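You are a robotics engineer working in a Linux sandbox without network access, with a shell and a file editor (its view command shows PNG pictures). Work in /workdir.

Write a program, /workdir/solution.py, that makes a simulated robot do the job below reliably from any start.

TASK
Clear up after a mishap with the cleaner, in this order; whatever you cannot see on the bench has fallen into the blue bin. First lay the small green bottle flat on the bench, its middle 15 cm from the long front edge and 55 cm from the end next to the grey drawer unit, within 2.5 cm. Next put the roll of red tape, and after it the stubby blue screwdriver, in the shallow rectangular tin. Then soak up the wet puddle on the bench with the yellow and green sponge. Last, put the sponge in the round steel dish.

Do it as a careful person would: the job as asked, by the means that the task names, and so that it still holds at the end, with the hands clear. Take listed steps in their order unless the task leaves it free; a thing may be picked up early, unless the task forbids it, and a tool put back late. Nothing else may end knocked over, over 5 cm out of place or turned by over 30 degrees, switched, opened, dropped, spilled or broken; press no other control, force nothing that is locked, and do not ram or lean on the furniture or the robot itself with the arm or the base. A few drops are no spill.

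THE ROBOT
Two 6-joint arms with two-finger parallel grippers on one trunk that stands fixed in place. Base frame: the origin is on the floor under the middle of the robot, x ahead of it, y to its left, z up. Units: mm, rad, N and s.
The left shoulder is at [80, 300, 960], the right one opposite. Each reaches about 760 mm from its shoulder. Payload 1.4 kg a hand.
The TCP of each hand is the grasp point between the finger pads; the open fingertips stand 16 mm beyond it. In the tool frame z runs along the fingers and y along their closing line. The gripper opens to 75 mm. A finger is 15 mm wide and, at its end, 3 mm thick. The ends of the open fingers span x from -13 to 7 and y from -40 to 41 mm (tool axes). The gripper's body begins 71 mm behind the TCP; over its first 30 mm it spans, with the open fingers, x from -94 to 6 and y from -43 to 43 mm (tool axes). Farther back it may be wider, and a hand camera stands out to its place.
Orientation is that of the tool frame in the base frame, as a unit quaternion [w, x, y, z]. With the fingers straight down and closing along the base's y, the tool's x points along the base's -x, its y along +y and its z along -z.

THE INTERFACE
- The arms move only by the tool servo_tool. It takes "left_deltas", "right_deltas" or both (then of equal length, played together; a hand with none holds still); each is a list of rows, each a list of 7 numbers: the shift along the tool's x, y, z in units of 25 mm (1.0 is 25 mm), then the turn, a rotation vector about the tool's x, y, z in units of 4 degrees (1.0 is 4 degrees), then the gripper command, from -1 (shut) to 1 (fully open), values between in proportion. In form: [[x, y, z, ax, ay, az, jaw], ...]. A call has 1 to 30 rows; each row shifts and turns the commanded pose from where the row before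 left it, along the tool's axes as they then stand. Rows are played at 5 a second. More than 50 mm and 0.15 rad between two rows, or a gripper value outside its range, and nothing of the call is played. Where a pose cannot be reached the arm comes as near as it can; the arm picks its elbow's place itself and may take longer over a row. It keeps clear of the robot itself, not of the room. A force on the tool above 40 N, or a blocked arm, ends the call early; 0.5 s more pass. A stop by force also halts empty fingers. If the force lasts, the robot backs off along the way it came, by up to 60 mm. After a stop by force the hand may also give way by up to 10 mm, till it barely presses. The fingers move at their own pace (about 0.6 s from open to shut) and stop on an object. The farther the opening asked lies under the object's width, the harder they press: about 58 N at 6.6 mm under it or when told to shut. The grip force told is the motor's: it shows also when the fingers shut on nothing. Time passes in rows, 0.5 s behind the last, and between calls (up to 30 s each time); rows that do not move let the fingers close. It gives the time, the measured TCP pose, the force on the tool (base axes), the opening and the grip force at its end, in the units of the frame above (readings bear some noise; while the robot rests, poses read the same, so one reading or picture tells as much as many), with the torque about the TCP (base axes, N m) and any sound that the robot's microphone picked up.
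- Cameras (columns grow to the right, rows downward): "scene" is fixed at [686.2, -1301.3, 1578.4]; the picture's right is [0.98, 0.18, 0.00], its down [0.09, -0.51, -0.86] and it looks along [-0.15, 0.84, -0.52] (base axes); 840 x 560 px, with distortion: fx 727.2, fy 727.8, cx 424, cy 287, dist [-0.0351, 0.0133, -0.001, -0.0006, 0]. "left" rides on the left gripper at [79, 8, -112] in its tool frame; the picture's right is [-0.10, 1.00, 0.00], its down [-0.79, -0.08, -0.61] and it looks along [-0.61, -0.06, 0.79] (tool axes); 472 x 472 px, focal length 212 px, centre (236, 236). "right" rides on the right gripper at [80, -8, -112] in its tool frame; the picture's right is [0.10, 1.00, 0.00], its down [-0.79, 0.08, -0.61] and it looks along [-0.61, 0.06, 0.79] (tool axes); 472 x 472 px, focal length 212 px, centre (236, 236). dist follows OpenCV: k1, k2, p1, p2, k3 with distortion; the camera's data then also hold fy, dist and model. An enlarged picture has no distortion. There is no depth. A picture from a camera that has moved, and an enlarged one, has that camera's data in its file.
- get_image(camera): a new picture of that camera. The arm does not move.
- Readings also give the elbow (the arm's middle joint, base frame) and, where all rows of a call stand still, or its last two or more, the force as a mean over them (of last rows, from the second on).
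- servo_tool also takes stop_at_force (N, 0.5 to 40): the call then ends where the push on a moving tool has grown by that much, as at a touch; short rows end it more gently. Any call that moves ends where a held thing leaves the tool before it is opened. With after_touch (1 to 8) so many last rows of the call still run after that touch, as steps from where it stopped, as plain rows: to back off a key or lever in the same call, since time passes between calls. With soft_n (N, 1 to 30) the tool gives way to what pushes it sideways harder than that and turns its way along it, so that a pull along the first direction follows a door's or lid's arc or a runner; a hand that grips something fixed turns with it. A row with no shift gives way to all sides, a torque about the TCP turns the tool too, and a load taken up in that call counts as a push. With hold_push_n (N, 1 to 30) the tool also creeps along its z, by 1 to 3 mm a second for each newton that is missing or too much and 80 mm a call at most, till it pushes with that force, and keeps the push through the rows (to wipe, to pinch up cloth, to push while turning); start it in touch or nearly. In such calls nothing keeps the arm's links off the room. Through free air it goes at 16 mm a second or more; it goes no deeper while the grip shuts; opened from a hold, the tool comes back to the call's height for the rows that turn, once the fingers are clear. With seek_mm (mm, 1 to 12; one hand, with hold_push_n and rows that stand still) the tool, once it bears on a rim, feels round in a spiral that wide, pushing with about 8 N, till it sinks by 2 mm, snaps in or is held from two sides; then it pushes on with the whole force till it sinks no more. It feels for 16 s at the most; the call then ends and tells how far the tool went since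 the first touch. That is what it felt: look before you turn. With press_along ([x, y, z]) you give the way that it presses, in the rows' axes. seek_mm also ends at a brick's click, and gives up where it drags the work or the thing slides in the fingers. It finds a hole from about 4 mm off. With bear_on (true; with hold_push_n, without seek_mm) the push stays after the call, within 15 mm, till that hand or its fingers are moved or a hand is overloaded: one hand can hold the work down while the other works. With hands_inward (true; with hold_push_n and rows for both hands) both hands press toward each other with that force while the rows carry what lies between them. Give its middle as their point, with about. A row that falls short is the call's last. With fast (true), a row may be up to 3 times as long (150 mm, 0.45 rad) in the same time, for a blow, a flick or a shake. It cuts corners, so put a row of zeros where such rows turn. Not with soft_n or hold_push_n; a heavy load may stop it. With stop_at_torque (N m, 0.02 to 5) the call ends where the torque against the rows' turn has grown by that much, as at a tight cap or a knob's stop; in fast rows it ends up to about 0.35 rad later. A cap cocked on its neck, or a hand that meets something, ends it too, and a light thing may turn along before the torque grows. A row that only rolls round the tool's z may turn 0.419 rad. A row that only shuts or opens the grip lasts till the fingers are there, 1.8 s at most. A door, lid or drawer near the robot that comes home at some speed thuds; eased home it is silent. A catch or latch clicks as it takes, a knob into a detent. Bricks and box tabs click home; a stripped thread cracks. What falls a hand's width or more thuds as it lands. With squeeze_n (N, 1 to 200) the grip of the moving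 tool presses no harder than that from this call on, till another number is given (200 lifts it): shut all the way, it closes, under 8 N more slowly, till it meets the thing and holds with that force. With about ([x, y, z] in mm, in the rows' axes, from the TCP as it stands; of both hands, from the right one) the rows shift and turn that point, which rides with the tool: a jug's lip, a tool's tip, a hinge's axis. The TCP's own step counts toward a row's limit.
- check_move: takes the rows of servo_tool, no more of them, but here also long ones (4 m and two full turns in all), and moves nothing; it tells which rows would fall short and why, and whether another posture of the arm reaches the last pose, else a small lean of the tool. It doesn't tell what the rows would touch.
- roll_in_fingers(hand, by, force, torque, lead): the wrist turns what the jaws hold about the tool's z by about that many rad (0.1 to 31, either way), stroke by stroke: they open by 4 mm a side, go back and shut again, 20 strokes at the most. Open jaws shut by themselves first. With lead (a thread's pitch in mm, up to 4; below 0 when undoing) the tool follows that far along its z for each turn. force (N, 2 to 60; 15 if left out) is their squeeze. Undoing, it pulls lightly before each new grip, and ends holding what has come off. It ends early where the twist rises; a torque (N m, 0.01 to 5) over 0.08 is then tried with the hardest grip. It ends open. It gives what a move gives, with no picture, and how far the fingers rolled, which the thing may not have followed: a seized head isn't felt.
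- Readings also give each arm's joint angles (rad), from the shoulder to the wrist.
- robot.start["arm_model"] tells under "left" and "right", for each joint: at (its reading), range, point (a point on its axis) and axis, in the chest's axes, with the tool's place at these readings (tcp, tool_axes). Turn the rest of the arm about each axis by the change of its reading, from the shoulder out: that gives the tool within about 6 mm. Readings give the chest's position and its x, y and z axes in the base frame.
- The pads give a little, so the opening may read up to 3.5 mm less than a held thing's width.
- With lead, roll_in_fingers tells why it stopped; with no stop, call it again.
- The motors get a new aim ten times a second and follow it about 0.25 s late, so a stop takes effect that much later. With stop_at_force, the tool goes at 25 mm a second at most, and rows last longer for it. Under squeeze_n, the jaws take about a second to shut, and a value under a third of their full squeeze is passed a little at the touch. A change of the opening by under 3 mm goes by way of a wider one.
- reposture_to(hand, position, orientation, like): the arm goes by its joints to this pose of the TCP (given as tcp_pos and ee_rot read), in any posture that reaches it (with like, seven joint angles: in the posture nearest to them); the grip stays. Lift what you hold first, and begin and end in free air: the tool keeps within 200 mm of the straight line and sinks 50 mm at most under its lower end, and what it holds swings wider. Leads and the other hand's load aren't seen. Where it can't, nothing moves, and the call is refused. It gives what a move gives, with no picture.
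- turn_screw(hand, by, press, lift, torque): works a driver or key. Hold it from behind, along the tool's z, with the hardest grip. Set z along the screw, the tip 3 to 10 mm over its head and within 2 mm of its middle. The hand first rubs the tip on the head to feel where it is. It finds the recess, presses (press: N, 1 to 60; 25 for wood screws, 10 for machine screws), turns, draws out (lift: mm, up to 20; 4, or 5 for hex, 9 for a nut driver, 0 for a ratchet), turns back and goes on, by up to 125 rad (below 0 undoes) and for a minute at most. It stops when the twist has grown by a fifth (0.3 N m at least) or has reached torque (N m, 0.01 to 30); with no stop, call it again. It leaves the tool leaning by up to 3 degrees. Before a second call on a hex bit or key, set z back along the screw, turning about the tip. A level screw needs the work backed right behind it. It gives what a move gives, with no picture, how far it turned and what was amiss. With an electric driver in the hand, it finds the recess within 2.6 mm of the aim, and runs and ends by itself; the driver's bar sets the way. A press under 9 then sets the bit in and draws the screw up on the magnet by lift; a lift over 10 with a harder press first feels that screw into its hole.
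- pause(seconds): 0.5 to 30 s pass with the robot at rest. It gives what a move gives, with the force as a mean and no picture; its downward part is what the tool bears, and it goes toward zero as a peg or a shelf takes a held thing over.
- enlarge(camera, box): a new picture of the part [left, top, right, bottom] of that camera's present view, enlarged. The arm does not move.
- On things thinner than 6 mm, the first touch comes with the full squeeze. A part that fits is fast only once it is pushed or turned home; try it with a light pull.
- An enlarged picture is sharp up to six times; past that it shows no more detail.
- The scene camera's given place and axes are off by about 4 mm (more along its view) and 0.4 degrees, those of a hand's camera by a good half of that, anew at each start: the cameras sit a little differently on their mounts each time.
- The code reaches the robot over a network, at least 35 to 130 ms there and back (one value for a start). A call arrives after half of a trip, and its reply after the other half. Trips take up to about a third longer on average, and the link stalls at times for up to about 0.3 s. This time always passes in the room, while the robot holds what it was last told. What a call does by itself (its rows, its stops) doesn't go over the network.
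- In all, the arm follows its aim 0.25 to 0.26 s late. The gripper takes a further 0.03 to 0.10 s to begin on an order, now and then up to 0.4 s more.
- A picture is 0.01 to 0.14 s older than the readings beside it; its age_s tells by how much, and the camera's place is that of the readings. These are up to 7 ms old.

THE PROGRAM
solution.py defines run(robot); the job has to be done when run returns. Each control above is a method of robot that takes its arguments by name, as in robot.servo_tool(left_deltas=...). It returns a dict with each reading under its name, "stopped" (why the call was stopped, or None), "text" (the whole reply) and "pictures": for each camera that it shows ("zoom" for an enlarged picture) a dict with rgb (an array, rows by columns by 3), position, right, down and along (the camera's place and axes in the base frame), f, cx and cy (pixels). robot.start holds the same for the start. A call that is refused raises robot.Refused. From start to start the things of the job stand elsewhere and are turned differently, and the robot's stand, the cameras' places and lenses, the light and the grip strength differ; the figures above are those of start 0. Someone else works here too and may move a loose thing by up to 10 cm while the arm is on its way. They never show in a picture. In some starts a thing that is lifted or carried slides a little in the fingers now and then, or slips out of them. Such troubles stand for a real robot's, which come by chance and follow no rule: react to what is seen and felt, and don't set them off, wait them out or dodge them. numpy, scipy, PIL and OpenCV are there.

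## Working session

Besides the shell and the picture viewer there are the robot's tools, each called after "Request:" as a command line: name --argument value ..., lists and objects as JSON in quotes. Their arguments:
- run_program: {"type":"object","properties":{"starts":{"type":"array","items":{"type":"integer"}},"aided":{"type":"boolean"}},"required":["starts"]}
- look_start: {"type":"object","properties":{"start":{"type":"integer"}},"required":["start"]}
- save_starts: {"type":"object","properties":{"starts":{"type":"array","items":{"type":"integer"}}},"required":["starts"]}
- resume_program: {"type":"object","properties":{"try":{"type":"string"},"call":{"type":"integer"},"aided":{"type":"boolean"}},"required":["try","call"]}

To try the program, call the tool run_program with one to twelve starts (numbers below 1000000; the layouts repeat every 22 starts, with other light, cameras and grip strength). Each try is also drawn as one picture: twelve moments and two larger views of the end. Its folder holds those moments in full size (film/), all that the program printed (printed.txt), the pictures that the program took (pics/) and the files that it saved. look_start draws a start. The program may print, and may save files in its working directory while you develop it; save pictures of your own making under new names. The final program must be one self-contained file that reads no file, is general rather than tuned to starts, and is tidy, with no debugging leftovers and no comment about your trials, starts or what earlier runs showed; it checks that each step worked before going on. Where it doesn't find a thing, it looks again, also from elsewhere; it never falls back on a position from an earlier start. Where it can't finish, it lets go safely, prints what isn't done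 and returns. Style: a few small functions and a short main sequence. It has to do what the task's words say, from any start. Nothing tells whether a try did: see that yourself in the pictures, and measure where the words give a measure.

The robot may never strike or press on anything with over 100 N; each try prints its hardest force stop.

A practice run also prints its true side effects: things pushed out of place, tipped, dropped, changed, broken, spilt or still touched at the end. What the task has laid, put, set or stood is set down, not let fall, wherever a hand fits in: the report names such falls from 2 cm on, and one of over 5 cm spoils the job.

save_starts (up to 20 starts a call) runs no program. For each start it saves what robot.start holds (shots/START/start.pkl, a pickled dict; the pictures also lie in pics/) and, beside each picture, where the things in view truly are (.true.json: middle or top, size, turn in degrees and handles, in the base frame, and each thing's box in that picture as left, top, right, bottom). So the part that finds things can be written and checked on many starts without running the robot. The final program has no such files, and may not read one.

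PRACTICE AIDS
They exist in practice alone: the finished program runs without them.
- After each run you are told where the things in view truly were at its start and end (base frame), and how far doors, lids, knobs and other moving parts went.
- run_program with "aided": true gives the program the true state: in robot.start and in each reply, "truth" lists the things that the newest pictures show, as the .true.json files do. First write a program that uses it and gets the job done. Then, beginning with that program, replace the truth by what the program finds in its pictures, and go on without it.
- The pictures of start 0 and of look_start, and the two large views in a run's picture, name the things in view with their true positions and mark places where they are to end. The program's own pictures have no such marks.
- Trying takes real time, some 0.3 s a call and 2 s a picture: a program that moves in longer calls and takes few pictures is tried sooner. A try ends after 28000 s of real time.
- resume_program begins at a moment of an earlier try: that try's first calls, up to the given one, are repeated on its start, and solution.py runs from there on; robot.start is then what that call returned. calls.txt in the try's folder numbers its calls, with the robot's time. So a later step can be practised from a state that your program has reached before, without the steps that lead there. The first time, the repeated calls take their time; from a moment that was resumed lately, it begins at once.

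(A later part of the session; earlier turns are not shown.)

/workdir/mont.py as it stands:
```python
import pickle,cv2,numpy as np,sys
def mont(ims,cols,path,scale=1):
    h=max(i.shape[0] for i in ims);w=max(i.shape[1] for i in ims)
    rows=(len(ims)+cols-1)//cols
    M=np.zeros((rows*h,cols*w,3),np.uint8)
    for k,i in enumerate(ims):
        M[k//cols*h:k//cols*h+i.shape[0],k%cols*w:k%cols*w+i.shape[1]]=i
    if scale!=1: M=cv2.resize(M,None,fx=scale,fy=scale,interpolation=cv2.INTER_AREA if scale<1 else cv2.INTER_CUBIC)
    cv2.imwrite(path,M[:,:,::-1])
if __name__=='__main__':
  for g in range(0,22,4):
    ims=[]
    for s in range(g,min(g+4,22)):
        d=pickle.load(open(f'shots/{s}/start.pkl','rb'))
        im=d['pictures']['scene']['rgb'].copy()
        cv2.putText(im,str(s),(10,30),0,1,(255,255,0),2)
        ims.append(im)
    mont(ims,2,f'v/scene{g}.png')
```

Request:
run_program --starts '[300,301,302,303,304,305,306]'

```text
start 300: the program ran to its end; ended at 480 s after 286 calls; force stops 0; side effects: none; picture: runs/025_start300/film.png
truly, at the start (base frame, mm): cleaner bottle middle [534.0, -229.0, 786.0], turned -166.0 degrees; insulating tape middle [591.0, -168.0, 773.0], turned -90.0 degrees; cleaner tin middle [515.0, -372.0, 776.0], turned 171.0 degrees; stubby screwdriver middle [510.0, -140.0, 780.0], turned -90.0 degrees; sponge middle [642.0, 110.0, 776.0]; screw dish middle [586.0, 382.0, 781.0], turned 98.0 degrees; bottle cap middle [521.0, -179.0, 786.0], turned -166.0 degrees; steel bin middle [570.0, -180.0, 802.0], turned -90.0 degrees; core offcut middle [625.0, -261.0, 767.0], turned 8.0 degrees; core offcut middle [564.0, -90.0, 767.0], turned 109.0 degrees; core offcut middle [624.0, -96.0,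 767.0], turned -71.0 degrees; choke core middle [756.0, -347.0, 778.0], turned -125.0 degrees; copper coil middle [752.0, -360.0, 778.0], turned -125.0 degrees; dust brush middle [750.0, 230.0, 768.0], turned -86.0 degrees; copper coil middle [766.0, -339.0, 778.0], turned -125.0 degrees; scrap scale tare button middle [754.0, 410.0, 779.0], slid to -0.0 (shut 0.0, open 2.0)
truly, at the end (base frame, mm): cleaner bottle middle [574.0, 37.0, 782.0], turned 106.0 degrees; wide bench top top [650.0, -120.0, 760.0], turned -90.0 degrees; insulating tape middle [546.0, -392.0, 773.0], turned -19.0 degrees; cleaner tin middle [522.0, -375.0, 776.0], turned 171.0 degrees; stubby screwdriver middle [513.0, -375.0, 788.0], turned -41.0 degrees; sponge middle [586.0, 383.0, 790.0]; screw dish middle [586.0, 382.0, 781.0], turned 98.0 degrees; core offcut middle [625.0, -262.0, 767.0], turned 8.0 degrees; steel bin middle [571.0, -180.0, 802.0], turned -90.0 degrees; scrap scale tare button middle [754.0, 410.0, 779.0], slid to -0.0 (shut 0.0, open 2.0); copper coil middle [752.0, -360.0, 778.0], turned -125.0 degrees; choke core middle [756.0, -347.0, 778.0], turned -125.0 degrees; choke core middle [765.0, -442.0, 778.0], turned -70.0 degrees; copper coil middle [765.0, -429.0, 778.0], turned -70.0 degrees; copper coil middle [766.0, -339.0, 778.0], turned -125.0 degrees; copper coil middle [773.0, -452.0, 778.0], turned -70.0 degrees
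truly, parts that move: scrap scale tare button slides from 0 (shut) to 2 (open) mm: -0 at the start, -0 to -0 on the way, -0 at the end; supply rocker switch turns from -11 (shut) to 11 (open) degrees: -11 at the start, -11 to -11 on the way, -11 at the end; supply fan wheel turns from 0 (shut) to 360 (open) degrees: 0 at the start, 0 to 0 on the way, 0 at the end
Trying again, because something is under the right hand.
Trying again, because the tape is not where it was.
Trying again, because something is under the right hand.
Trying again, because something is under the right hand.

start 301: the program ran to its end; ended at 414 s after 237 calls; force stops 0; side effects: none; picture: runs/025_start301/film.png
truly, at the start (base frame, mm): cleaner bottle middle [484.0, -179.0, 786.0], turned -166.0 degrees; insulating tape middle [541.0, -118.0, 773.0], turned -90.0 degrees; cleaner tin middle [445.0, -399.0, 776.0], turned -107.0 degrees; stubby screwdriver middle [460.0, -90.0, 780.0], turned -90.0 degrees; sponge middle [626.0, 96.0, 776.0]; screw dish middle [493.0, 322.0, 781.0], turned -10.0 degrees; bottle cap middle [471.0, -129.0, 786.0], turned -166.0 degrees; core offcut middle [575.0, -211.0, 767.0], turned 8.0 degrees; steel bin middle [520.0, -130.0, 802.0], turned -90.0 degrees; core offcut middle [514.0, -40.0, 767.0], turned 109.0 degrees; copper coil middle [702.0, -310.0, 778.0], turned -125.0 degrees; choke core middle [706.0, -297.0, 778.0], turned -125.0 degrees; dust brush middle [700.0, 280.0, 768.0], turned -86.0 degrees; core offcut middle [574.0, -46.0, 767.0], turned -71.0 degrees; copper coil middle [716.0, -289.0, 778.0], turned -125.0 degrees; copper coil middle [715.0, -379.0, 778.0], turned -70.0 degrees
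truly, at the end (base frame, mm): cleaner bottle middle [534.0, 87.0, 782.0], turned 95.0 degrees; insulating tape middle [440.0, -367.0, 773.0], turned -34.0 degrees; cleaner tin middle [446.0, -398.0, 776.0], turned -101.0 degrees; stubby screwdriver middle [458.0, -408.0, 787.0], turned 86.0 degrees; sponge middle [494.0, 323.0, 790.0]; screw dish middle [493.0, 322.0, 781.0], turned -10.0 degrees; choke core middle [715.0, -392.0, 778.0], turned -70.0 degrees; copper coil middle [715.0, -379.0, 778.0], turned -70.0 degrees; copper coil middle [723.0, -402.0, 778.0], turned -70.0 degrees; copper coil middle [702.0, -310.0, 778.0], turned -125.0 degrees; steel bin middle [520.0, -130.0, 802.0], turned -90.0 degrees; choke core middle [706.0, -297.0, 778.0], turned -125.0 degrees; dust brush middle [700.0, 280.0, 768.0], turned -86.0 degrees; copper coil middle [716.0, -289.0, 778.0], turned -125.0 degrees; steel yoke middle [744.0, -381.0, 778.0], turned -70.0 degrees; steel yoke middle [731.0, -315.0, 778.0], turned -125.0 degrees
truly, parts that move: scrap scale tare button slides from 0 (shut) to 2 (open) mm: -0 at the start, -0 to -0 on the way, -0 at the end; supply rocker switch turns from -11 (shut) to 11 (open) degrees: -11 at the start, -11 to -11 on the way, -11 at the end; supply fan wheel turns from 0 (shut) to 360 (open) degrees: 0 at the start, 0 to 0 on the way, 0 at the end; dead supply fan wheel turns from 0 (shut) to 360 (open) degrees: 0 at the start, 0 to 0 on the way, 0 at the end
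Trying again, because the right arm was stopped: stopped in row 2 (right hand): the held thing left the tool; the commanded pose is now the measured one.

start 302: the program ran to its end; ended at 456 s after 259 calls; force stops 0; side effects: none; picture: runs/025_start302/film.png
truly, at the start (base frame, mm): cleaner bottle middle [484.0, -279.0, 786.0], turned -166.0 degrees; insulating tape middle [541.0, -218.0, 773.0], turned -90.0 degrees; cleaner tin middle [566.0, -542.0, 776.0], turned 159.0 degrees; stubby screwdriver middle [460.0, -190.0, 780.0], turned -90.0 degrees; sponge middle [643.0, -9.0, 776.0]; screw dish middle [544.0, 269.0, 781.0], turned -73.0 degrees; bottle cap middle [471.0, -229.0, 786.0], turned -166.0 degrees; steel bin middle [520.0, -230.0, 802.0], turned -90.0 degrees; core offcut middle [575.0, -311.0, 767.0], turned 8.0 degrees; core offcut middle [514.0, -140.0, 767.0], turned 109.0 degrees; core offcut middle [574.0, -146.0, 767.0], turned -71.0 degrees; choke core middle [706.0, -397.0, 778.0], turned -125.0 degrees; copper coil middle [702.0, -410.0, 778.0], turned -125.0 degrees; dust brush middle [700.0, 180.0, 768.0], turned -86.0 degrees; copper coil middle [716.0, -389.0, 778.0], turned -125.0 degrees; pliers middle [754.0, -278.0, 768.0], turned -15.0 degrees
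truly, at the end (base frame, mm): cleaner bottle middle [533.0, -18.0, 782.0], turned 104.0 degrees; wide bench top top [600.0, -170.0, 760.0], turned -90.0 degrees; insulating tape middle [524.0, -515.0, 773.0], turned -104.0 degrees; cleaner tin middle [544.0, -533.0, 776.0], turned 156.0 degrees; stubby screwdriver middle [546.0, -553.0, 787.0], turned 151.0 degrees; sponge middle [543.0, 268.0, 790.0]; screw dish middle [544.0, 269.0, 781.0], turned -73.0 degrees; core offcut middle [575.0, -311.0, 767.0], turned 9.0 degrees; steel bin middle [520.0, -230.0, 802.0], turned -90.0 degrees; copper coil middle [702.0, -410.0, 778.0], turned -125.0 degrees; choke core middle [706.0, -397.0, 778.0], turned -125.0 degrees; scrap scale tare button middle [704.0, 360.0, 779.0], slid to -0.0 (shut 0.0, open 2.0); copper coil middle [716.0, -389.0, 778.0], turned -125.0 degrees; copper coil middle [715.0, -479.0, 778.0], turned -70.0 degrees; choke core middle [715.0, -492.0, 778.0], turned -70.0 degrees; core offcut middle [514.0, -140.0, 767.0], turned 109.0 degrees
truly, parts that move: scrap scale tare button slides from 0 (shut) to 2 (open) mm: -0 at the start, -0 to -0 on the way, -0 at the end; supply rocker switch turns from -11 (shut) to 11 (open) degrees: -11 at the start, -11 to -11 on the way, -11 at the end; supply fan wheel turns from 0 (shut) to 360 (open) degrees: 0 at the start, 0 to 0 on the way, 0 at the end

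start 303: the program ran to its end; ended at 399 s after 217 calls; force stops 0; side effects: none; picture: runs/025_start303/film.png
truly, at the start (base frame, mm): cleaner bottle middle [484.0, -229.0, 786.0], turned -166.0 degrees; insulating tape middle [541.0, -168.0, 773.0], turned -90.0 degrees; cleaner tin middle [439.0, -505.0, 776.0], turned -131.0 degrees; stubby screwdriver middle [460.0, -140.0, 780.0], turned -90.0 degrees; sponge middle [564.0, 123.0, 776.0]; screw dish middle [482.0, 284.0, 781.0], turned 156.0 degrees; bottle cap middle [471.0, -179.0, 786.0], turned -166.0 degrees; steel bin middle [520.0, -180.0, 802.0], turned -90.0 degrees; core offcut middle [575.0, -261.0, 767.0], turned 8.0 degrees; core offcut middle [514.0, -90.0, 767.0], turned 109.0 degrees; copper coil middle [702.0, -360.0, 778.0], turned -125.0 degrees; dust brush middle [700.0, 230.0, 768.0], turned -86.0 degrees; copper coil middle [716.0, -339.0, 778.0], turned -125.0 degrees; scrap scale tare button middle [704.0, 410.0, 779.0], slid to -0.0 (shut 0.0, open 2.0); steel yoke middle [731.0, -365.0, 778.0], turned -125.0 degrees; copper coil middle [715.0, -429.0, 778.0], turned -70.0 degrees
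truly, at the end (base frame, mm): cleaner bottle middle [534.0, 21.0, 782.0], turned 105.0 degrees; wide bench top top [600.0, -120.0, 760.0], turned -90.0 degrees; insulating tape middle [469.0, -490.0, 773.0], turned -111.0 degrees; cleaner tin middle [441.0, -504.0, 776.0], turned -131.0 degrees; stubby screwdriver middle [424.0, -500.0, 780.0], turned 60.0 degrees; sponge middle [484.0, 284.0, 790.0]; screw dish middle [482.0, 284.0, 781.0], turned 156.0 degrees; core offcut middle [575.0, -261.0, 767.0], turned 9.0 degrees; steel bin middle [520.0, -180.0, 802.0], turned -90.0 degrees; copper coil middle [702.0, -360.0, 778.0], turned -125.0 degrees; scrap scale tare button middle [704.0, 410.0, 779.0], slid to -0.0 (shut 0.0, open 2.0); choke core middle [715.0, -442.0, 778.0], turned -70.0 degrees; choke core middle [706.0, -347.0, 778.0], turned -125.0 degrees; copper coil middle [715.0, -429.0, 778.0], turned -70.0 degrees; copper coil middle [723.0, -452.0, 778.0], turned -70.0 degrees; copper coil middle [716.0, -339.0, 778.0], turned -125.0 degrees
truly, parts that move: scrap scale tare button slides from 0 (shut) to 2 (open) mm: -0 at the start, -0 to -0 on the way, -0 at the end; supply rocker switch turns from -11 (shut) to 11 (open) degrees: -11 at the start, -11 to -11 on the way, -11 at the end; supply fan wheel turns from 0 (shut) to 360 (open) degrees: 0 at the start, 0 to 0 on the way, 0 at the end
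Trying again, because something is under the right hand.

start 304: the program ran to its end; ended at 381 s after 215 calls; force stops 0; side effects: none; picture: runs/025_start304/film.png
truly, at the start (base frame, mm): cleaner bottle middle [484.0, -179.0, 786.0], turned -166.0 degrees; insulating tape middle [541.0, -118.0, 773.0], turned -90.0 degrees; cleaner tin middle [479.0, -340.0, 776.0], turned -51.0 degrees; stubby screwdriver middle [460.0, -90.0, 780.0], turned -90.0 degrees; sponge middle [649.0, 76.0, 776.0]; screw dish middle [530.0, 336.0, 781.0], turned 68.0 degrees; bottle cap middle [471.0, -129.0, 786.0], turned -166.0 degrees; core offcut middle [575.0, -211.0, 767.0], turned 8.0 degrees; steel bin middle [520.0, -130.0, 802.0], turned -90.0 degrees; core offcut middle [514.0, -40.0, 767.0], turned 109.0 degrees; copper coil middle [702.0, -310.0, 778.0], turned -125.0 degrees; dust brush middle [700.0, 280.0, 768.0], turned -86.0 degrees; choke core middle [706.0, -297.0, 778.0], turned -125.0 degrees; core offcut middle [574.0, -46.0, 767.0], turned -71.0 degrees; copper coil middle [716.0, -289.0, 778.0], turned -125.0 degrees; copper coil middle [715.0, -379.0, 778.0], turned -70.0 degrees
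truly, at the end (base frame, mm): cleaner bottle middle [535.0, 83.0, 782.0], turned 110.0 degrees; insulating tape middle [447.0, -325.0, 773.0], turned 10.0 degrees; cleaner tin middle [474.0, -339.0, 776.0], turned -50.0 degrees; stubby screwdriver middle [492.0, -340.0, 787.0], turned 143.0 degrees; sponge middle [531.0, 333.0, 790.0]; screw dish middle [530.0, 336.0, 781.0], turned 68.0 degrees; scrap scale tare button middle [704.0, 460.0, 779.0], slid to -0.0 (shut 0.0, open 2.0); choke core middle [715.0, -392.0, 778.0], turned -70.0 degrees; copper coil middle [715.0, -379.0, 778.0], turned -70.0 degrees; copper coil middle [723.0, -402.0, 778.0], turned -70.0 degrees; copper coil middle [702.0, -310.0, 778.0], turned -125.0 degrees; steel bin middle [520.0, -130.0, 802.0], turned -90.0 degrees; choke core middle [706.0, -297.0, 778.0], turned -125.0 degrees; dust brush middle [700.0, 280.0, 768.0], turned -86.0 degrees; steel yoke middle [744.0, -381.0, 778.0], turned -70.0 degrees; copper coil middle [716.0, -289.0, 778.0], turned -125.0 degrees
truly, parts that move: scrap scale tare button slides from 0 (shut) to 2 (open) mm: -0 at the start, -0 to -0 on the way, -0 at the end; supply rocker switch turns from -11 (shut) to 11 (open) degrees: -11 at the start, -11 to -11 on the way, -11 at the end; dead supply fan wheel turns from 0 (shut) to 360 (open) degrees: 0 at the start, 0 to 0 on the way, 0 at the end; supply fan wheel turns from 0 (shut) to 360 (open) degrees: 0 at the start, 0 to 0 on the way, 0 at the end

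start 305: the program ran to its end; ended at 400 s after 209 calls; force stops 0; side effects: none; picture: runs/025_start305/film.png
truly, at the start (base frame, mm): cleaner bottle middle [434.0, -229.0, 786.0], turned -166.0 degrees; insulating tape middle [491.0, -168.0, 773.0], turned -90.0 degrees; cleaner tin middle [485.0, -506.0, 776.0], turned -132.0 degrees; stubby screwdriver middle [410.0, -140.0, 780.0], turned -90.0 degrees; sponge middle [592.0, 37.0, 776.0]; screw dish middle [474.0, 340.0, 781.0], turned 23.0 degrees; bottle cap middle [421.0, -179.0, 786.0], turned -166.0 degrees; steel bin middle [470.0, -180.0, 802.0], turned -90.0 degrees; core offcut middle [525.0, -261.0, 767.0], turned 8.0 degrees; core offcut middle [464.0, -90.0, 767.0], turned 109.0 degrees; core offcut middle [524.0, -96.0, 767.0], turned -71.0 degrees; choke core middle [656.0, -347.0, 778.0], turned -125.0 degrees; copper coil middle [652.0, -360.0, 778.0], turned -125.0 degrees; dust brush middle [650.0, 230.0, 768.0], turned -86.0 degrees; copper coil middle [666.0, -339.0, 778.0], turned -125.0 degrees; steel yoke middle [681.0, -365.0, 778.0], turned -125.0 degrees
truly, at the end (base frame, mm): cleaner bottle middle [487.0, 24.0, 781.0], turned 95.0 degrees; wide bench top top [550.0, -120.0, 760.0], turned -90.0 degrees; insulating tape middle [494.0, -468.0, 773.0], turned -60.0 degrees; cleaner tin middle [482.0, -497.0, 776.0], turned -132.0 degrees; stubby screwdriver middle [473.0, -509.0, 788.0], turned 81.0 degrees; sponge middle [477.0, 341.0, 790.0]; screw dish middle [474.0, 340.0, 781.0], turned 23.0 degrees; core offcut middle [521.0, -262.0, 767.0], turned 8.0 degrees; scrap scale tare button middle [654.0, 410.0, 779.0], slid to -0.0 (shut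 0.0, open 2.0); copper coil middle [652.0, -360.0, 778.0], turned -125.0 degrees; choke core middle [665.0, -442.0, 778.0], turned -70.0 degrees; copper coil middle [665.0, -429.0, 778.0], turned -70.0 degrees; steel bin middle [466.0, -180.0, 802.0], turned -90.0 degrees; choke core middle [656.0, -347.0, 778.0], turned -125.0 degrees; copper coil middle [673.0, -452.0, 778.0], turned -70.0 degrees; copper coil middle [666.0, -339.0, 778.0], turned -125.0 degrees
truly, parts that move: scrap scale tare button slides from 0 (shut) to 2 (open) mm: -0 at the start, -0 to -0 on the way, -0 at the end; supply rocker switch turns from -11 (shut) to 11 (open) degrees: -11 at the start, -11 to -11 on the way, -11 at the end; dead supply fan wheel turns from 0 (shut) to 360 (open) degrees: 0 at the start, 0 to 0 on the way, 0 at the end; supply fan wheel turns from 0 (shut) to 360 (open) degrees: 0 at the start, 0 to 0 on the way, 0 at the end
Trying again, because the screwdriver is not where it was.

start 306: the program ran to its end; ended at 563 s after 314 calls; force stops 0; side effects: none; picture: runs/025_start306/film.png
truly, at the start (base frame, mm): cleaner bottle middle [434.0, -179.0, 786.0], turned -166.0 degrees; wide bench top top [550.0, -70.0, 760.0], turned -90.0 degrees; insulating tape middle [491.0, -118.0, 773.0], turned -90.0 degrees; cleaner tin middle [408.0, -447.0, 776.0], turned -29.0 degrees; stubby screwdriver middle [410.0, -90.0, 780.0], turned -90.0 degrees; sponge middle [588.0, 97.0, 776.0]; screw dish middle [517.0, 444.0, 781.0], turned -7.0 degrees; core offcut middle [525.0, -211.0, 767.0], turned 8.0 degrees; bottle cap middle [421.0, -129.0, 786.0], turned -166.0 degrees; steel bin middle [470.0, -130.0, 802.0], turned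 -90.0 degrees; copper coil middle [652.0, -310.0, 778.0], turned -125.0 degrees; choke core middle [656.0, -297.0, 778.0], turned -125.0 degrees; dust brush middle [650.0, 280.0, 768.0], turned -86.0 degrees; copper coil middle [666.0, -289.0, 778.0], turned -125.0 degrees; core offcut middle [464.0, -40.0, 767.0], turned 109.0 degrees; copper coil middle [665.0, -379.0, 778.0], turned -70.0 degrees
truly, at the end (base frame, mm): cleaner bottle middle [476.0, 70.0, 782.0], turned 94.0 degrees; insulating tape middle [389.0, -418.0, 773.0], turned 77.0 degrees; cleaner tin middle [408.0, -443.0, 776.0], turned -30.0 degrees; stubby screwdriver middle [411.0, -456.0, 788.0], turned 140.0 degrees; sponge middle [521.0, 445.0, 790.0]; screw dish middle [517.0, 444.0, 781.0], turned -7.0 degrees; scrap scale tare button middle [654.0, 460.0, 779.0], slid to -0.0 (shut 0.0, open 2.0); choke core middle [665.0, -392.0, 778.0], turned -70.0 degrees; copper coil middle [665.0, -379.0, 778.0], turned -70.0 degrees; core offcut middle [525.0, -202.0, 767.0], turned 9.0 degrees; copper coil middle [673.0, -402.0, 778.0], turned -70.0 degrees; copper coil middle [652.0, -310.0, 778.0], turned -125.0 degrees; choke core middle [656.0, -297.0, 778.0], turned -125.0 degrees; steel yoke middle [694.0, -381.0, 778.0], turned -70.0 degrees; copper coil middle [666.0, -289.0, 778.0], turned -125.0 degrees; dust brush middle [650.0, 280.0, 768.0], turned -86.0 degrees
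truly, parts that move: scrap scale tare button slides from 0 (shut) to 2 (open) mm: -0 at the start, -0 to -0 on the way, -0 at the end; supply rocker switch turns from -11 (shut) to 11 (open) degrees: -11 at the start, -11 to -11 on the way, -11 at the end; supply fan wheel turns from 0 (shut) to 360 (open) degrees: 0 at the start, 0 to 0 on the way, 0 at the end; dead supply fan wheel turns from 0 (shut) to 360 (open) degrees: 0 at the start, 0 to 0 on the way, 0 at the end
Trying again, because the right arm was stopped: stopped in row 6 (right hand): the held thing left the tool; the commanded pose is now the measured one.
Trying again, because something is under the right hand.
Trying again, because something is under the right hand.
Trying again, because something is under the right hand.
Trying again, because something is under the right hand.
Trying again, because something is under the right hand.
Trying again, because something is under the right hand.
```

```bash
cd /workdir && export OMP_NUM_THREADS=1 OPENBLAS_NUM_THREADS=1 && cat chk.py && python3 chk.py 025 && ls runs/025_start306 && ls runs/025_start306/pics | wc -l && sed -n 1,400p runs/025_start306/calls.txt | cut -c1-150 | awk 'NR>20 && NR<200'
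```

```text
# for clean runs: first survey view of the puddle, last right-hand view (puddle's place, bottle), last view of dish
import sys,glob,cv2,os,numpy as np
from mont import mont
ims=[]
for r in sorted(glob.glob(f'runs/{sys.argv[1]}*')):
    fs=[f for f in sorted(glob.glob(r+'/pics/*.png')) if not os.path.basename(f).startswith('000')]
    L=[f for f in fs if 'left' in f];R=[f for f in fs if 'right' in f]
    col=[]
    for f in (L[0],R[-1],L[-1]):
        im=cv2.imread(f)[:300,40:440,::-1].copy();cv2.putText(im,r.split('start')[1]+' '+os.path.basename(f)[:5],(5,22),0,.7,(255,255,0),2);col.append(im)
    ims.append(np.vstack(col))
mont(ims,len(ims),'v/show.png',float(sys.argv[2]) if len(sys.argv)>2 else 0.7)
calls.txt
film
film.png
pics
printed.txt
solution.py
140
21 47.2 s servo_tool
22 47.3 s get_image
23 48.7 s servo_tool
24 49.7 s servo_tool
25 50.7 s servo_tool
26 51.7 s servo_tool
27 52.8 s servo_tool
28 54.0 s servo_tool
29 55.0 s servo_tool
30 58.5 s servo_tool
31 60.2 s servo_tool
32 62.1 s servo_tool
33 65.5 s servo_tool
34 65.6 s get_image
35 67.7 s servo_tool
36 68.7 s servo_tool
37 69.7 s servo_tool
38 69.8 s get_image
39 71.4 s servo_tool
40 72.4 s servo_tool
41 73.8 s servo_tool
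42 75.0 s servo_tool
43 76.4 s servo_tool
44 78.0 s servo_tool
45 79.8 s servo_tool
46 81.6 s servo_tool
47 81.7 s get_image
48 85.4 s servo_tool
49 89.2 s servo_tool
50 89.3 s get_image
51 96.1 s servo_tool
52 101.4 s servo_tool
53 101.4 s get_image
54 104.1 s servo_tool
55 105.0 s servo_tool
56 105.1 s get_image
57 106.5 s servo_tool
58 107.9 s servo_tool
59 110.1 s servo_tool
60 111.7 s servo_tool
61 113.7 s servo_tool
62 120.2 s servo_tool
63 120.2 s get_image
64 122.4 s servo_tool
65 122.5 s get_image
66 124.2 s servo_tool
67 125.1 s servo_tool
68 126.1 s servo_tool
69 127.2 s servo_tool
70 128.7 s servo_tool
71 129.7 s servo_tool
72 130.9 s servo_tool
73 131.8 s servo_tool
74 133.2 s servo_tool
75 134.9 s servo_tool
76 136.7 s servo_tool
77 139.8 s servo_tool
78 139.8 s get_image
79 144.9 s servo_tool
80 144.9 s get_image
81 155.7 s servo_tool
82 159.3 s servo_tool
83 159.4 s get_image
84 161.7 s servo_tool
85 161.8 s get_image
86 163.2 s servo_tool
87 164.2 s servo_tool
88 165.6 s servo_tool
89 166.6 s servo_tool
90 167.7 s servo_tool
91 169.7 s servo_tool
92 171.3 s servo_tool
93 173.1 s servo_tool
94 179.1 s servo_tool
95 179.2 s get_image
96 186.5 s servo_tool
97 186.7 s get_image
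98 188.8 s servo_tool
99 188.9 s get_image
100 189.8 s get_image
101 190.9 s servo_tool
102 192.3 s servo_tool
103 193.9 s servo_tool
104 194.9 s servo_tool
105 195.9 s servo_tool
106 196.9 s servo_tool
107 198.7 s servo_tool
108 200.4 s servo_tool
109 202.3 s servo_tool
110 208.1 s servo_tool
111 208.1 s get_image
112 213.6 s servo_tool
113 213.7 s get_image
114 219.3 s servo_tool
115 223.0 s servo_tool
116 223.0 s get_image
117 225.5 s servo_tool
118 225.6 s get_image
119 227.0 s servo_tool
120 228.0 s servo_tool
121 228.9 s servo_tool
122 230.4 s servo_tool
123 231.3 s servo_tool
124 233.1 s servo_tool
125 234.8 s servo_tool
126 236.7 s servo_tool
127 237.9 s servo_tool
128 239.9 s servo_tool
129 244.1 s servo_tool
130 244.2 s get_image
131 249.2 s servo_tool
132 252.8 s servo_tool
133 252.9 s get_image
134 255.4 s servo_tool
135 256.4 s servo_tool
136 257.6 s servo_tool
137 258.6 s servo_tool
138 259.5 s servo_tool
139 259.6 s get_image
140 261.2 s servo_tool
141 262.2 s servo_tool
142 263.2 s servo_tool
143 264.4 s servo_tool
144 265.6 s servo_tool
145 267.1 s servo_tool
146 269.0 s servo_tool
147 273.1 s servo_tool
148 273.1 s get_image
149 278.9 s servo_tool
150 282.2 s servo_tool
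151 282.3 s get_image
152 284.7 s servo_tool
153 284.8 s get_image
154 286.1 s servo_tool
155 287.3 s servo_tool
156 288.4 s servo_tool
157 290.1 s servo_tool
158 291.9 s servo_tool
159 295.7 s servo_tool
160 295.8 s get_image
161 301.0 s servo_tool
162 304.7 s servo_tool
163 304.8 s get_image
164 307.5 s servo_tool
165 307.5 s get_image
166 309.1 s servo_tool
167 310.4 s servo_tool
168 311.5 s servo_tool
169 313.1 s servo_tool
170 315.0 s servo_tool
171 319.0 s servo_tool
172 319.1 s get_image
173 324.2 s servo_tool
174 327.6 s servo_tool
175 327.6 s get_image
176 330.0 s servo_tool
177 330.9 s servo_tool
178 331.9 s servo_tool
179 332.0 s get_image
180 333.4 s servo_tool
181 334.4 s servo_tool
182 335.6 s servo_tool
183 336.8 s servo_tool
184 338.4 s servo_tool
185 340.2 s servo_tool
186 343.9 s servo_tool
187 344.0 s get_image
188 348.4 s servo_tool
189 351.7 s servo_tool
190 351.7 s get_image
191 353.9 s servo_tool
192 354.8 s servo_tool
193 354.9 s get_image
194 356.3 s servo_tool
195 357.3 s servo_tool
196 358.2 s servo_tool
197 359.4 s servo_tool
198 360.4 s servo_tool
199 361.6 s servo_tool
```

View /workdir/v/show.png

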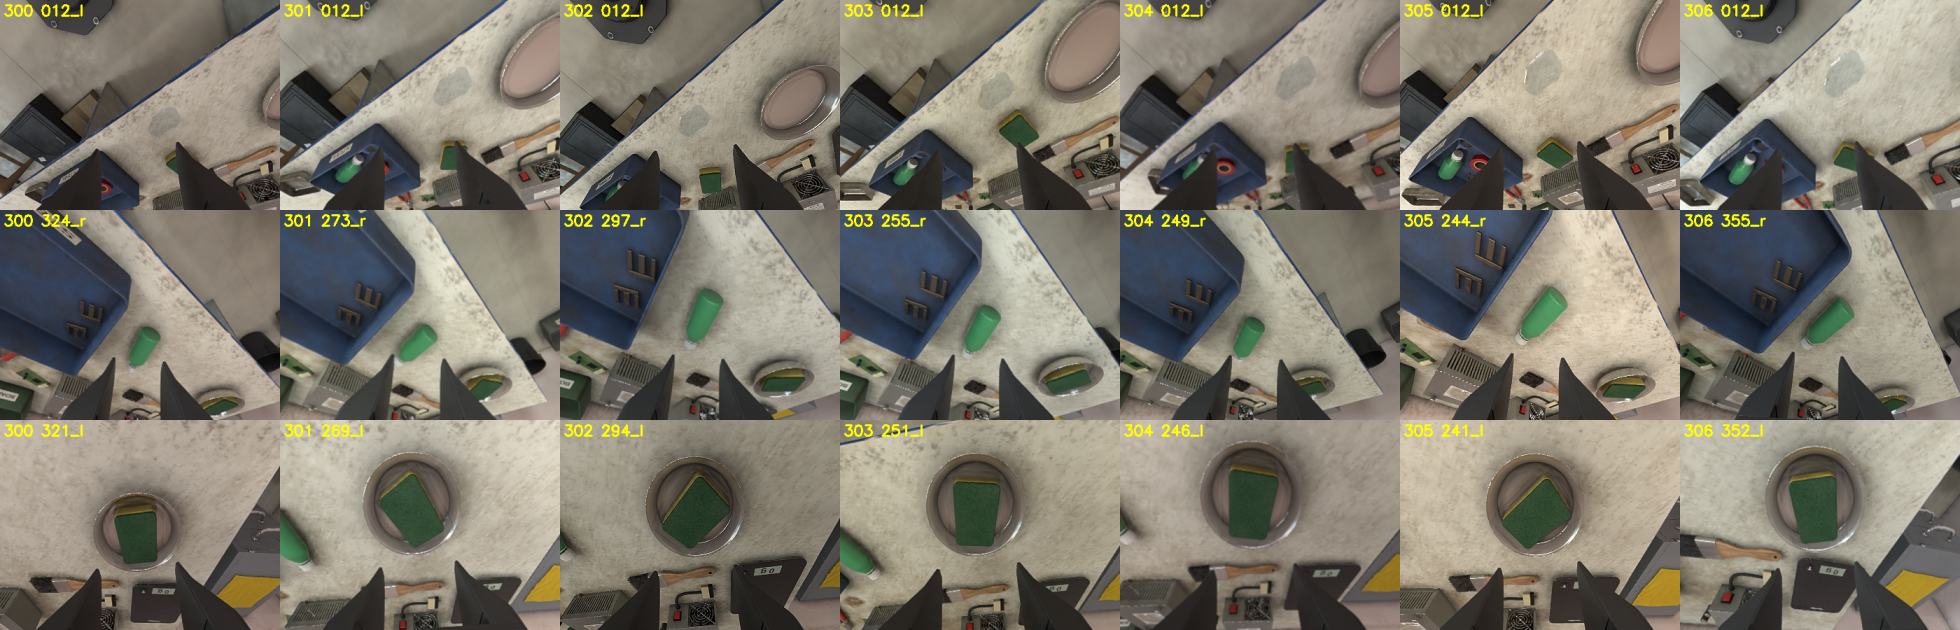

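```bash
cd /workdir && export OMP_NUM_THREADS=1 OPENBLAS_NUM_THREADS=1 && cat sp.py && ls runs/025_start306/pics/*.png | xargs -n1 basename | tr '\n' ' ' && python3 sp.py 025_start306 125:245 7 0.58
```

```text
# montage of a clean run's own pictures: sp.py run lo:hi|i,j [cols] [scale]
import sys,glob,cv2,os
from mont import mont
fs=sorted(glob.glob(f'runs/{sys.argv[1]}/pics/*.png'));fs=[f for f in fs if not os.path.basename(f).startswith('000')]
num=lambda f:int(os.path.basename(f)[:3])
a=sys.argv[2]
if ':' in a: lo,hi=map(int,a.split(':'));fs=[f for f in fs if lo<=num(f)<=hi]
else: fs=[f for f in fs if num(f) in map(int,a.split(','))]
ims=[]
for f in fs:
    im=cv2.imread(f)[:330,:,::-1].copy();cv2.putText(im,os.path.basename(f)[:5],(5,22),0,.7,(255,255,0),2);ims.append(im)
mont(ims,int(sys.argv[3]) if len(sys.argv)>3 else 4,'v/show.png',float(sys.argv[4]) if len(sys.argv)>4 else 0.8);print([num(f) for f in fs])
000_left.png 000_right.png 000_scene.png 003_right.png 006_right.png 008_right.png 012_left.png 014_left.png 016_left.png 019_left.png 023_left.png 026_left.png 042_left.png 046_left.png 057_left.png 061_right.png 066_right.png 069_right.png 079_right.png 081_right.png 096_right.png 099_right.png 103_right.png 105_right.png 117_right.png 120_right.png 122_right.png 123_right.png 136_right.png 138_right.png 142_right.png 144_right.png 158_right.png 161_right.png 168_right.png 178_right.png 181_right.png 183_right.png 191_right.png 195_right.png 197_right.png 204_right.png 208_right.png 212_right.png 221_right.png 224_right.png 227_right.png 238_right.png 241_right.png 244_right.png 253_right.png 256_right.png 260_right.png 268_right.png 270_right.png 273_right.png 282_right.png 285_left.png 288_left.png 290_left.png 293_left.png 295_left.png 302_left.png 332_left.png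 334_left.png 337_left.png 339_left.png 341_left.png 352_left.png 355_right.png [136, 138, 142, 144, 158, 161, 168, 178, 181, 183, 191, 195, 197, 204, 208, 212, 221, 224, 227, 238, 241, 244]
```

View /workdir/v/show.png

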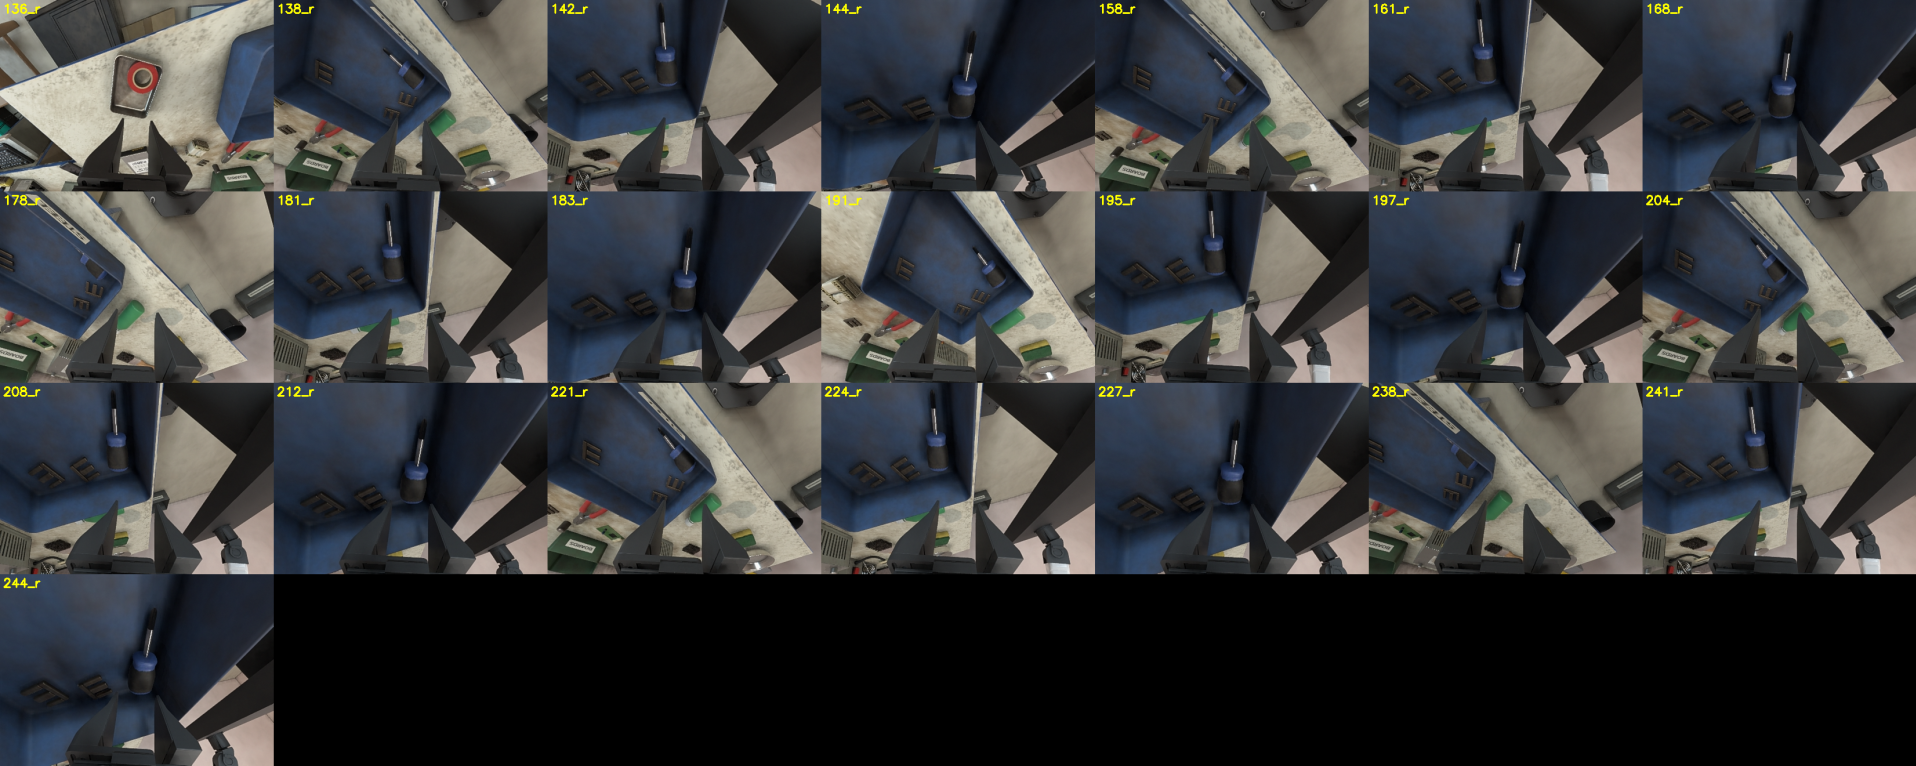

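```bash
cd /workdir && cat dev.py && grep -n "note(" p1_see.py p2_move.py p3_task.py && cat trk.py && cat show.py && ls
```

```text
# ======== development wrapper (not part of the final program)
import pickle, traceback, time
np.set_printoptions(precision=1, suppress=True, linewidth=200)
NAMES={'steel bin':BIN,'cleaner tin':TIN,'screw dish':DISH,'cleaner bottle':BOTTLE,'insulating tape':TAPE,'stubby screwdriver':DRIVER,'sponge':SPONGE}
def truth(T):
    out={}
    for t in T:
        th=NAMES.get(t['name'])
        if not th: continue
        c=np.array(t['centre'],float);yaw=t.get('yaw',0)
        if th is SPONGE:
            k=np.array(t['corners'])[:,:2];e=max([k[1]-k[0],k[2]-k[1]],key=np.linalg.norm);yaw=np.degrees(np.arctan2(e[1],e[0]))
        if th is BOTTLE: yaw-=90
        if th is DRIVER: c=c-turn(yaw)[:,0]*24
        out[th]=(c,yaw,t.get('tilt'))
    return out
class Rec:
    def __init__(s,robot):
        s.r=robot; s.log=[('start',{},robot.start)]; s.start=robot.start; s.Refused=robot.Refused; s.truth=truth(robot.start.get('truth',[]))
    def __getattr__(s,n):
        def f(**k):
            o=getattr(s.r,n)(**k); s.log.append((n,k,o))
            s.truth.update(truth(o.get('truth') or []))
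            return o
        return f
REC=[];OUT=[];ERRS={};EXTRA=[]
def out(*a): OUT.append('%3d '%(len(REC[0].log)-1 if REC else 0)+' '.join(map(str,a)))
def note(kind,*a):
    T=REC[0].truth if REC else {}
    if kind=='spots':
        th,ms=a;m=max(ms,key=lambda m:m[0]);kind='spot';a=(th,m[0][1],m[1]);far=[x[0][1] for x in ms if np.linalg.norm(x[1][0]-m[1][0])>15 or (th.symmetry and 30<(x[1][1]-m[1][1])%th.symmetry<th.symmetry-30)];extra=' %s form %d rival %.2f'%('FOUND' if m[0][0] else 'MISSED',th.forms.index(m[2]),max(far,default=0))
    else: extra=''
    if kind in('spot','confirm'):
        th,sc,(f,yaw),*seen=a;e='';extra+=' seen %.2f'%seen[0] if seen else ''
        if th in T:
            sy=th.symmetry or 1;e='err %s %.0f z%.0f tilt %s'%((f-T[th][0])[:2].round(),(yaw-T[th][1]+sy/2)%sy-sy/2,T[th][0][2],T[th][2])
        out(kind,th.name,'%.2f'%sc,'' if sc>th.sure else 'LOW',f[:2].round(),'%.0f'%yaw,e,extra)
    elif kind in('move','trim','press','jaws'):
        arm,tcp,axes=a;p,A=arm.pose()
        out(kind,arm.side[0],p.round(),yaw_and_tilt(A).round(),'d',(p-tcp).round(),'F',arm.read('ft_force').round(),'o',arm.read('opening'),'sp %.0f'%arm.spare_reach(p,A)[0])
    elif kind=='look':
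        arm,v,links=a;ERRS[len(REC[0].log)-1]=v.error.copy();out('look',arm.side[0],v.error,len(v.marks),sum(len(l[2]) for l in links))
    elif kind=='plan':
        e,(c,pick,h,pl)=a;out('PLAN' if pick is not None else 'PLACE',e.thing.name,'%.1f'%c,h.grip.point,h.flip,h.pitch,pick.round() if pick is not None else '',pl.round(),('loc %s %.0f'%(e.vessel.local(pl[:3])[:2].round(),(pl[3]-e.vessel.pose[1])%360)) if e.vessel else '')
    elif kind=='puddle':
        out('puddle',None if a[0] is None else (len(a[0]),a[0].mean(0),np.ptp(a[0],axis=0)),'goal',bottle_goal(),'true',T[BIN][0]+[10,210,0] if BIN in T else '')
    elif kind=='wet':
        out('wet',a[1].sum());EXTRA.append(a)
    else: out(kind,*a)
_print=print
def print(*a): out('PRINT',*a);_print(*a)
_run=run
def run(robot):
    r=Rec(robot);REC.append(r);t=time.process_time()
    try: _run(r)
    except Exception: print(traceback.format_exc()[-600:])
    finally:
        out('cpu %.0f'%(time.process_time()-t),'MB',__import__('resource').getrusage(0).ru_maxrss//1024)
        pickle.dump(r.log,open('log.pkl','wb'));pickle.dump((ERRS,EXTRA,[v.error for v in VIEWS[:6]]),open('errs.pkl','wb'));open('dev.txt','w').write('\n'.join(OUT)+'\n')
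p1_see.py:355:    note("spots", thing, matches)
p1_see.py:369:    note("confirm", thing, score, (foot, yaw), seen)
p2_move.py:150:        note("move", self, tcp, axes)
p2_move.py:160:            note("trim", self, tcp, axes)
p2_move.py:182:        note("press", self, *self.pose())
p2_move.py:187:        note("jaws", self, *self.pose())
p2_move.py:238:        note("look", self, view, links)
p3_task.py:100:        note("plan", self, best)
p3_task.py:222:    note("held", [(round(m[0], 2), ((m[1][0] - stance[:3]) @ turn(stance[3]))[:2]) for m in matches])
p3_task.py:293:    note("puddle", puddle)
p3_task.py:348:        note("dab", stances[best], "room %.0f" % room[best], covered[best].sum(), "of", covered.shape[1], "least depth %.0f" % depth.max(0).min())
p3_task.py:379:    note("wet", level, wet)
# when did a thing truly move: trk.py run name
import pickle,sys,numpy as np
L=pickle.load(open(f'runs/{sys.argv[1]}/log.pkl','rb'))
for name in sys.argv[2:]:
    last=None;print(name)
    for i,(n,k,o) in enumerate(L):
        for t in o.get('truth') or []:
            if name in t['name']:
                c=np.array(t['centre'])
                if c[2]<800 and (last is None or np.linalg.norm(c-last)>2.5): print('  ',i,c,t.get('yaw'),t.get('tilt'));last=c
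import sys,pickle,cv2
from mont import mont
L=pickle.load(open(f'runs/{sys.argv[1]}/log.pkl','rb'))
idx=[i for i,(n,k,o) in enumerate(L) if n=='get_image']
a=sys.argv[2]
if ':' in a: lo,hi=map(int,a.split(':')); sel=[i for i in idx if lo<=i<=hi]
else: sel=list(map(int,a.split(',')))
ims=[]
for i in sel:
    im=L[i][2]['pictures'][L[i][1]['camera']]['rgb'][:330].copy();cv2.putText(im,str(i),(5,22),0,.7,(255,255,0),2);ims.append(im)
mont(ims,int(sys.argv[3]) if len(sys.argv)>3 else 4,'v/show.png',float(sys.argv[4]) if len(sys.argv)>4 else 0.8);print(sel)
__pycache__
build.sh
cache.py
chk.py
crop.py
dev.py
dev_sponge.py
drop.py
e1.py
e2.py
e3.py
ed.py
explib.py
final_v3.py
intin.py
jl.py
mont.py
off.py
old
p1_see.py
p2_move.py
p3_task.py
pics
pud.py
pud2.py
pud3.py
runs
shots
show.py
slam.py
solution.py
sp.py
start0
t1.py
t10.py
t11.py
t12.py
t13.py
t14.py
t15.py
t16.py
t2.py
t20.py
t21.py
t22.py
t23.py
t24.py
t25.py
t26.py
t27.py
t28.py
t29.py
t3.py
t30.py
t31.py
t32.py
t33.py
t34.py
t35.py
t36.py
t37.py
t38.py
t39.py
t4.py
t40.py
t5.py
t6.py
t7.py
t8.py
t9.py
tinlog.py
tools.py
trk.py
truepose.py
v
wetshow.py
x1.py
x2.py
x3.py
x4.py
```

```bash
cd /workdir && export OMP_NUM_THREADS=1 OPENBLAS_NUM_THREADS=1 && ls runs/025_start300/pics/*.png | xargs -n1 basename | tr '\n' ' ' && python3 sp.py 025_start300 55:225 7 0.58
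```

```text
000_left.png 000_right.png 000_scene.png 003_right.png 006_right.png 008_right.png 012_left.png 014_left.png 016_left.png 019_left.png 023_left.png 029_left.png 040_left.png 042_left.png 052_left.png 056_right.png 061_right.png 064_right.png 077_right.png 080_right.png 095_right.png 098_right.png 102_right.png 104_right.png 117_right.png 121_right.png 124_right.png 129_right.png 133_right.png 139_right.png 151_right.png 155_right.png 157_right.png 169_right.png 172_right.png 176_right.png 177_right.png 190_right.png 192_right.png 197_right.png 200_right.png 210_right.png 212_right.png 215_right.png 225_right.png 228_right.png 230_right.png 240_right.png 244_left.png 246_left.png 248_left.png 251_left.png 253_left.png 261_left.png 296_left.png 299_left.png 301_left.png 303_left.png 307_left.png 321_left.png 324_right.png [56, 61, 64, 77, 80, 95, 98, 102, 104, 117, 121, 124, 129, 133, 139, 151, 155, 157, 169, 172, 176, 177, 190, 192, 197, 200, 210, 212, 215, 225]
```

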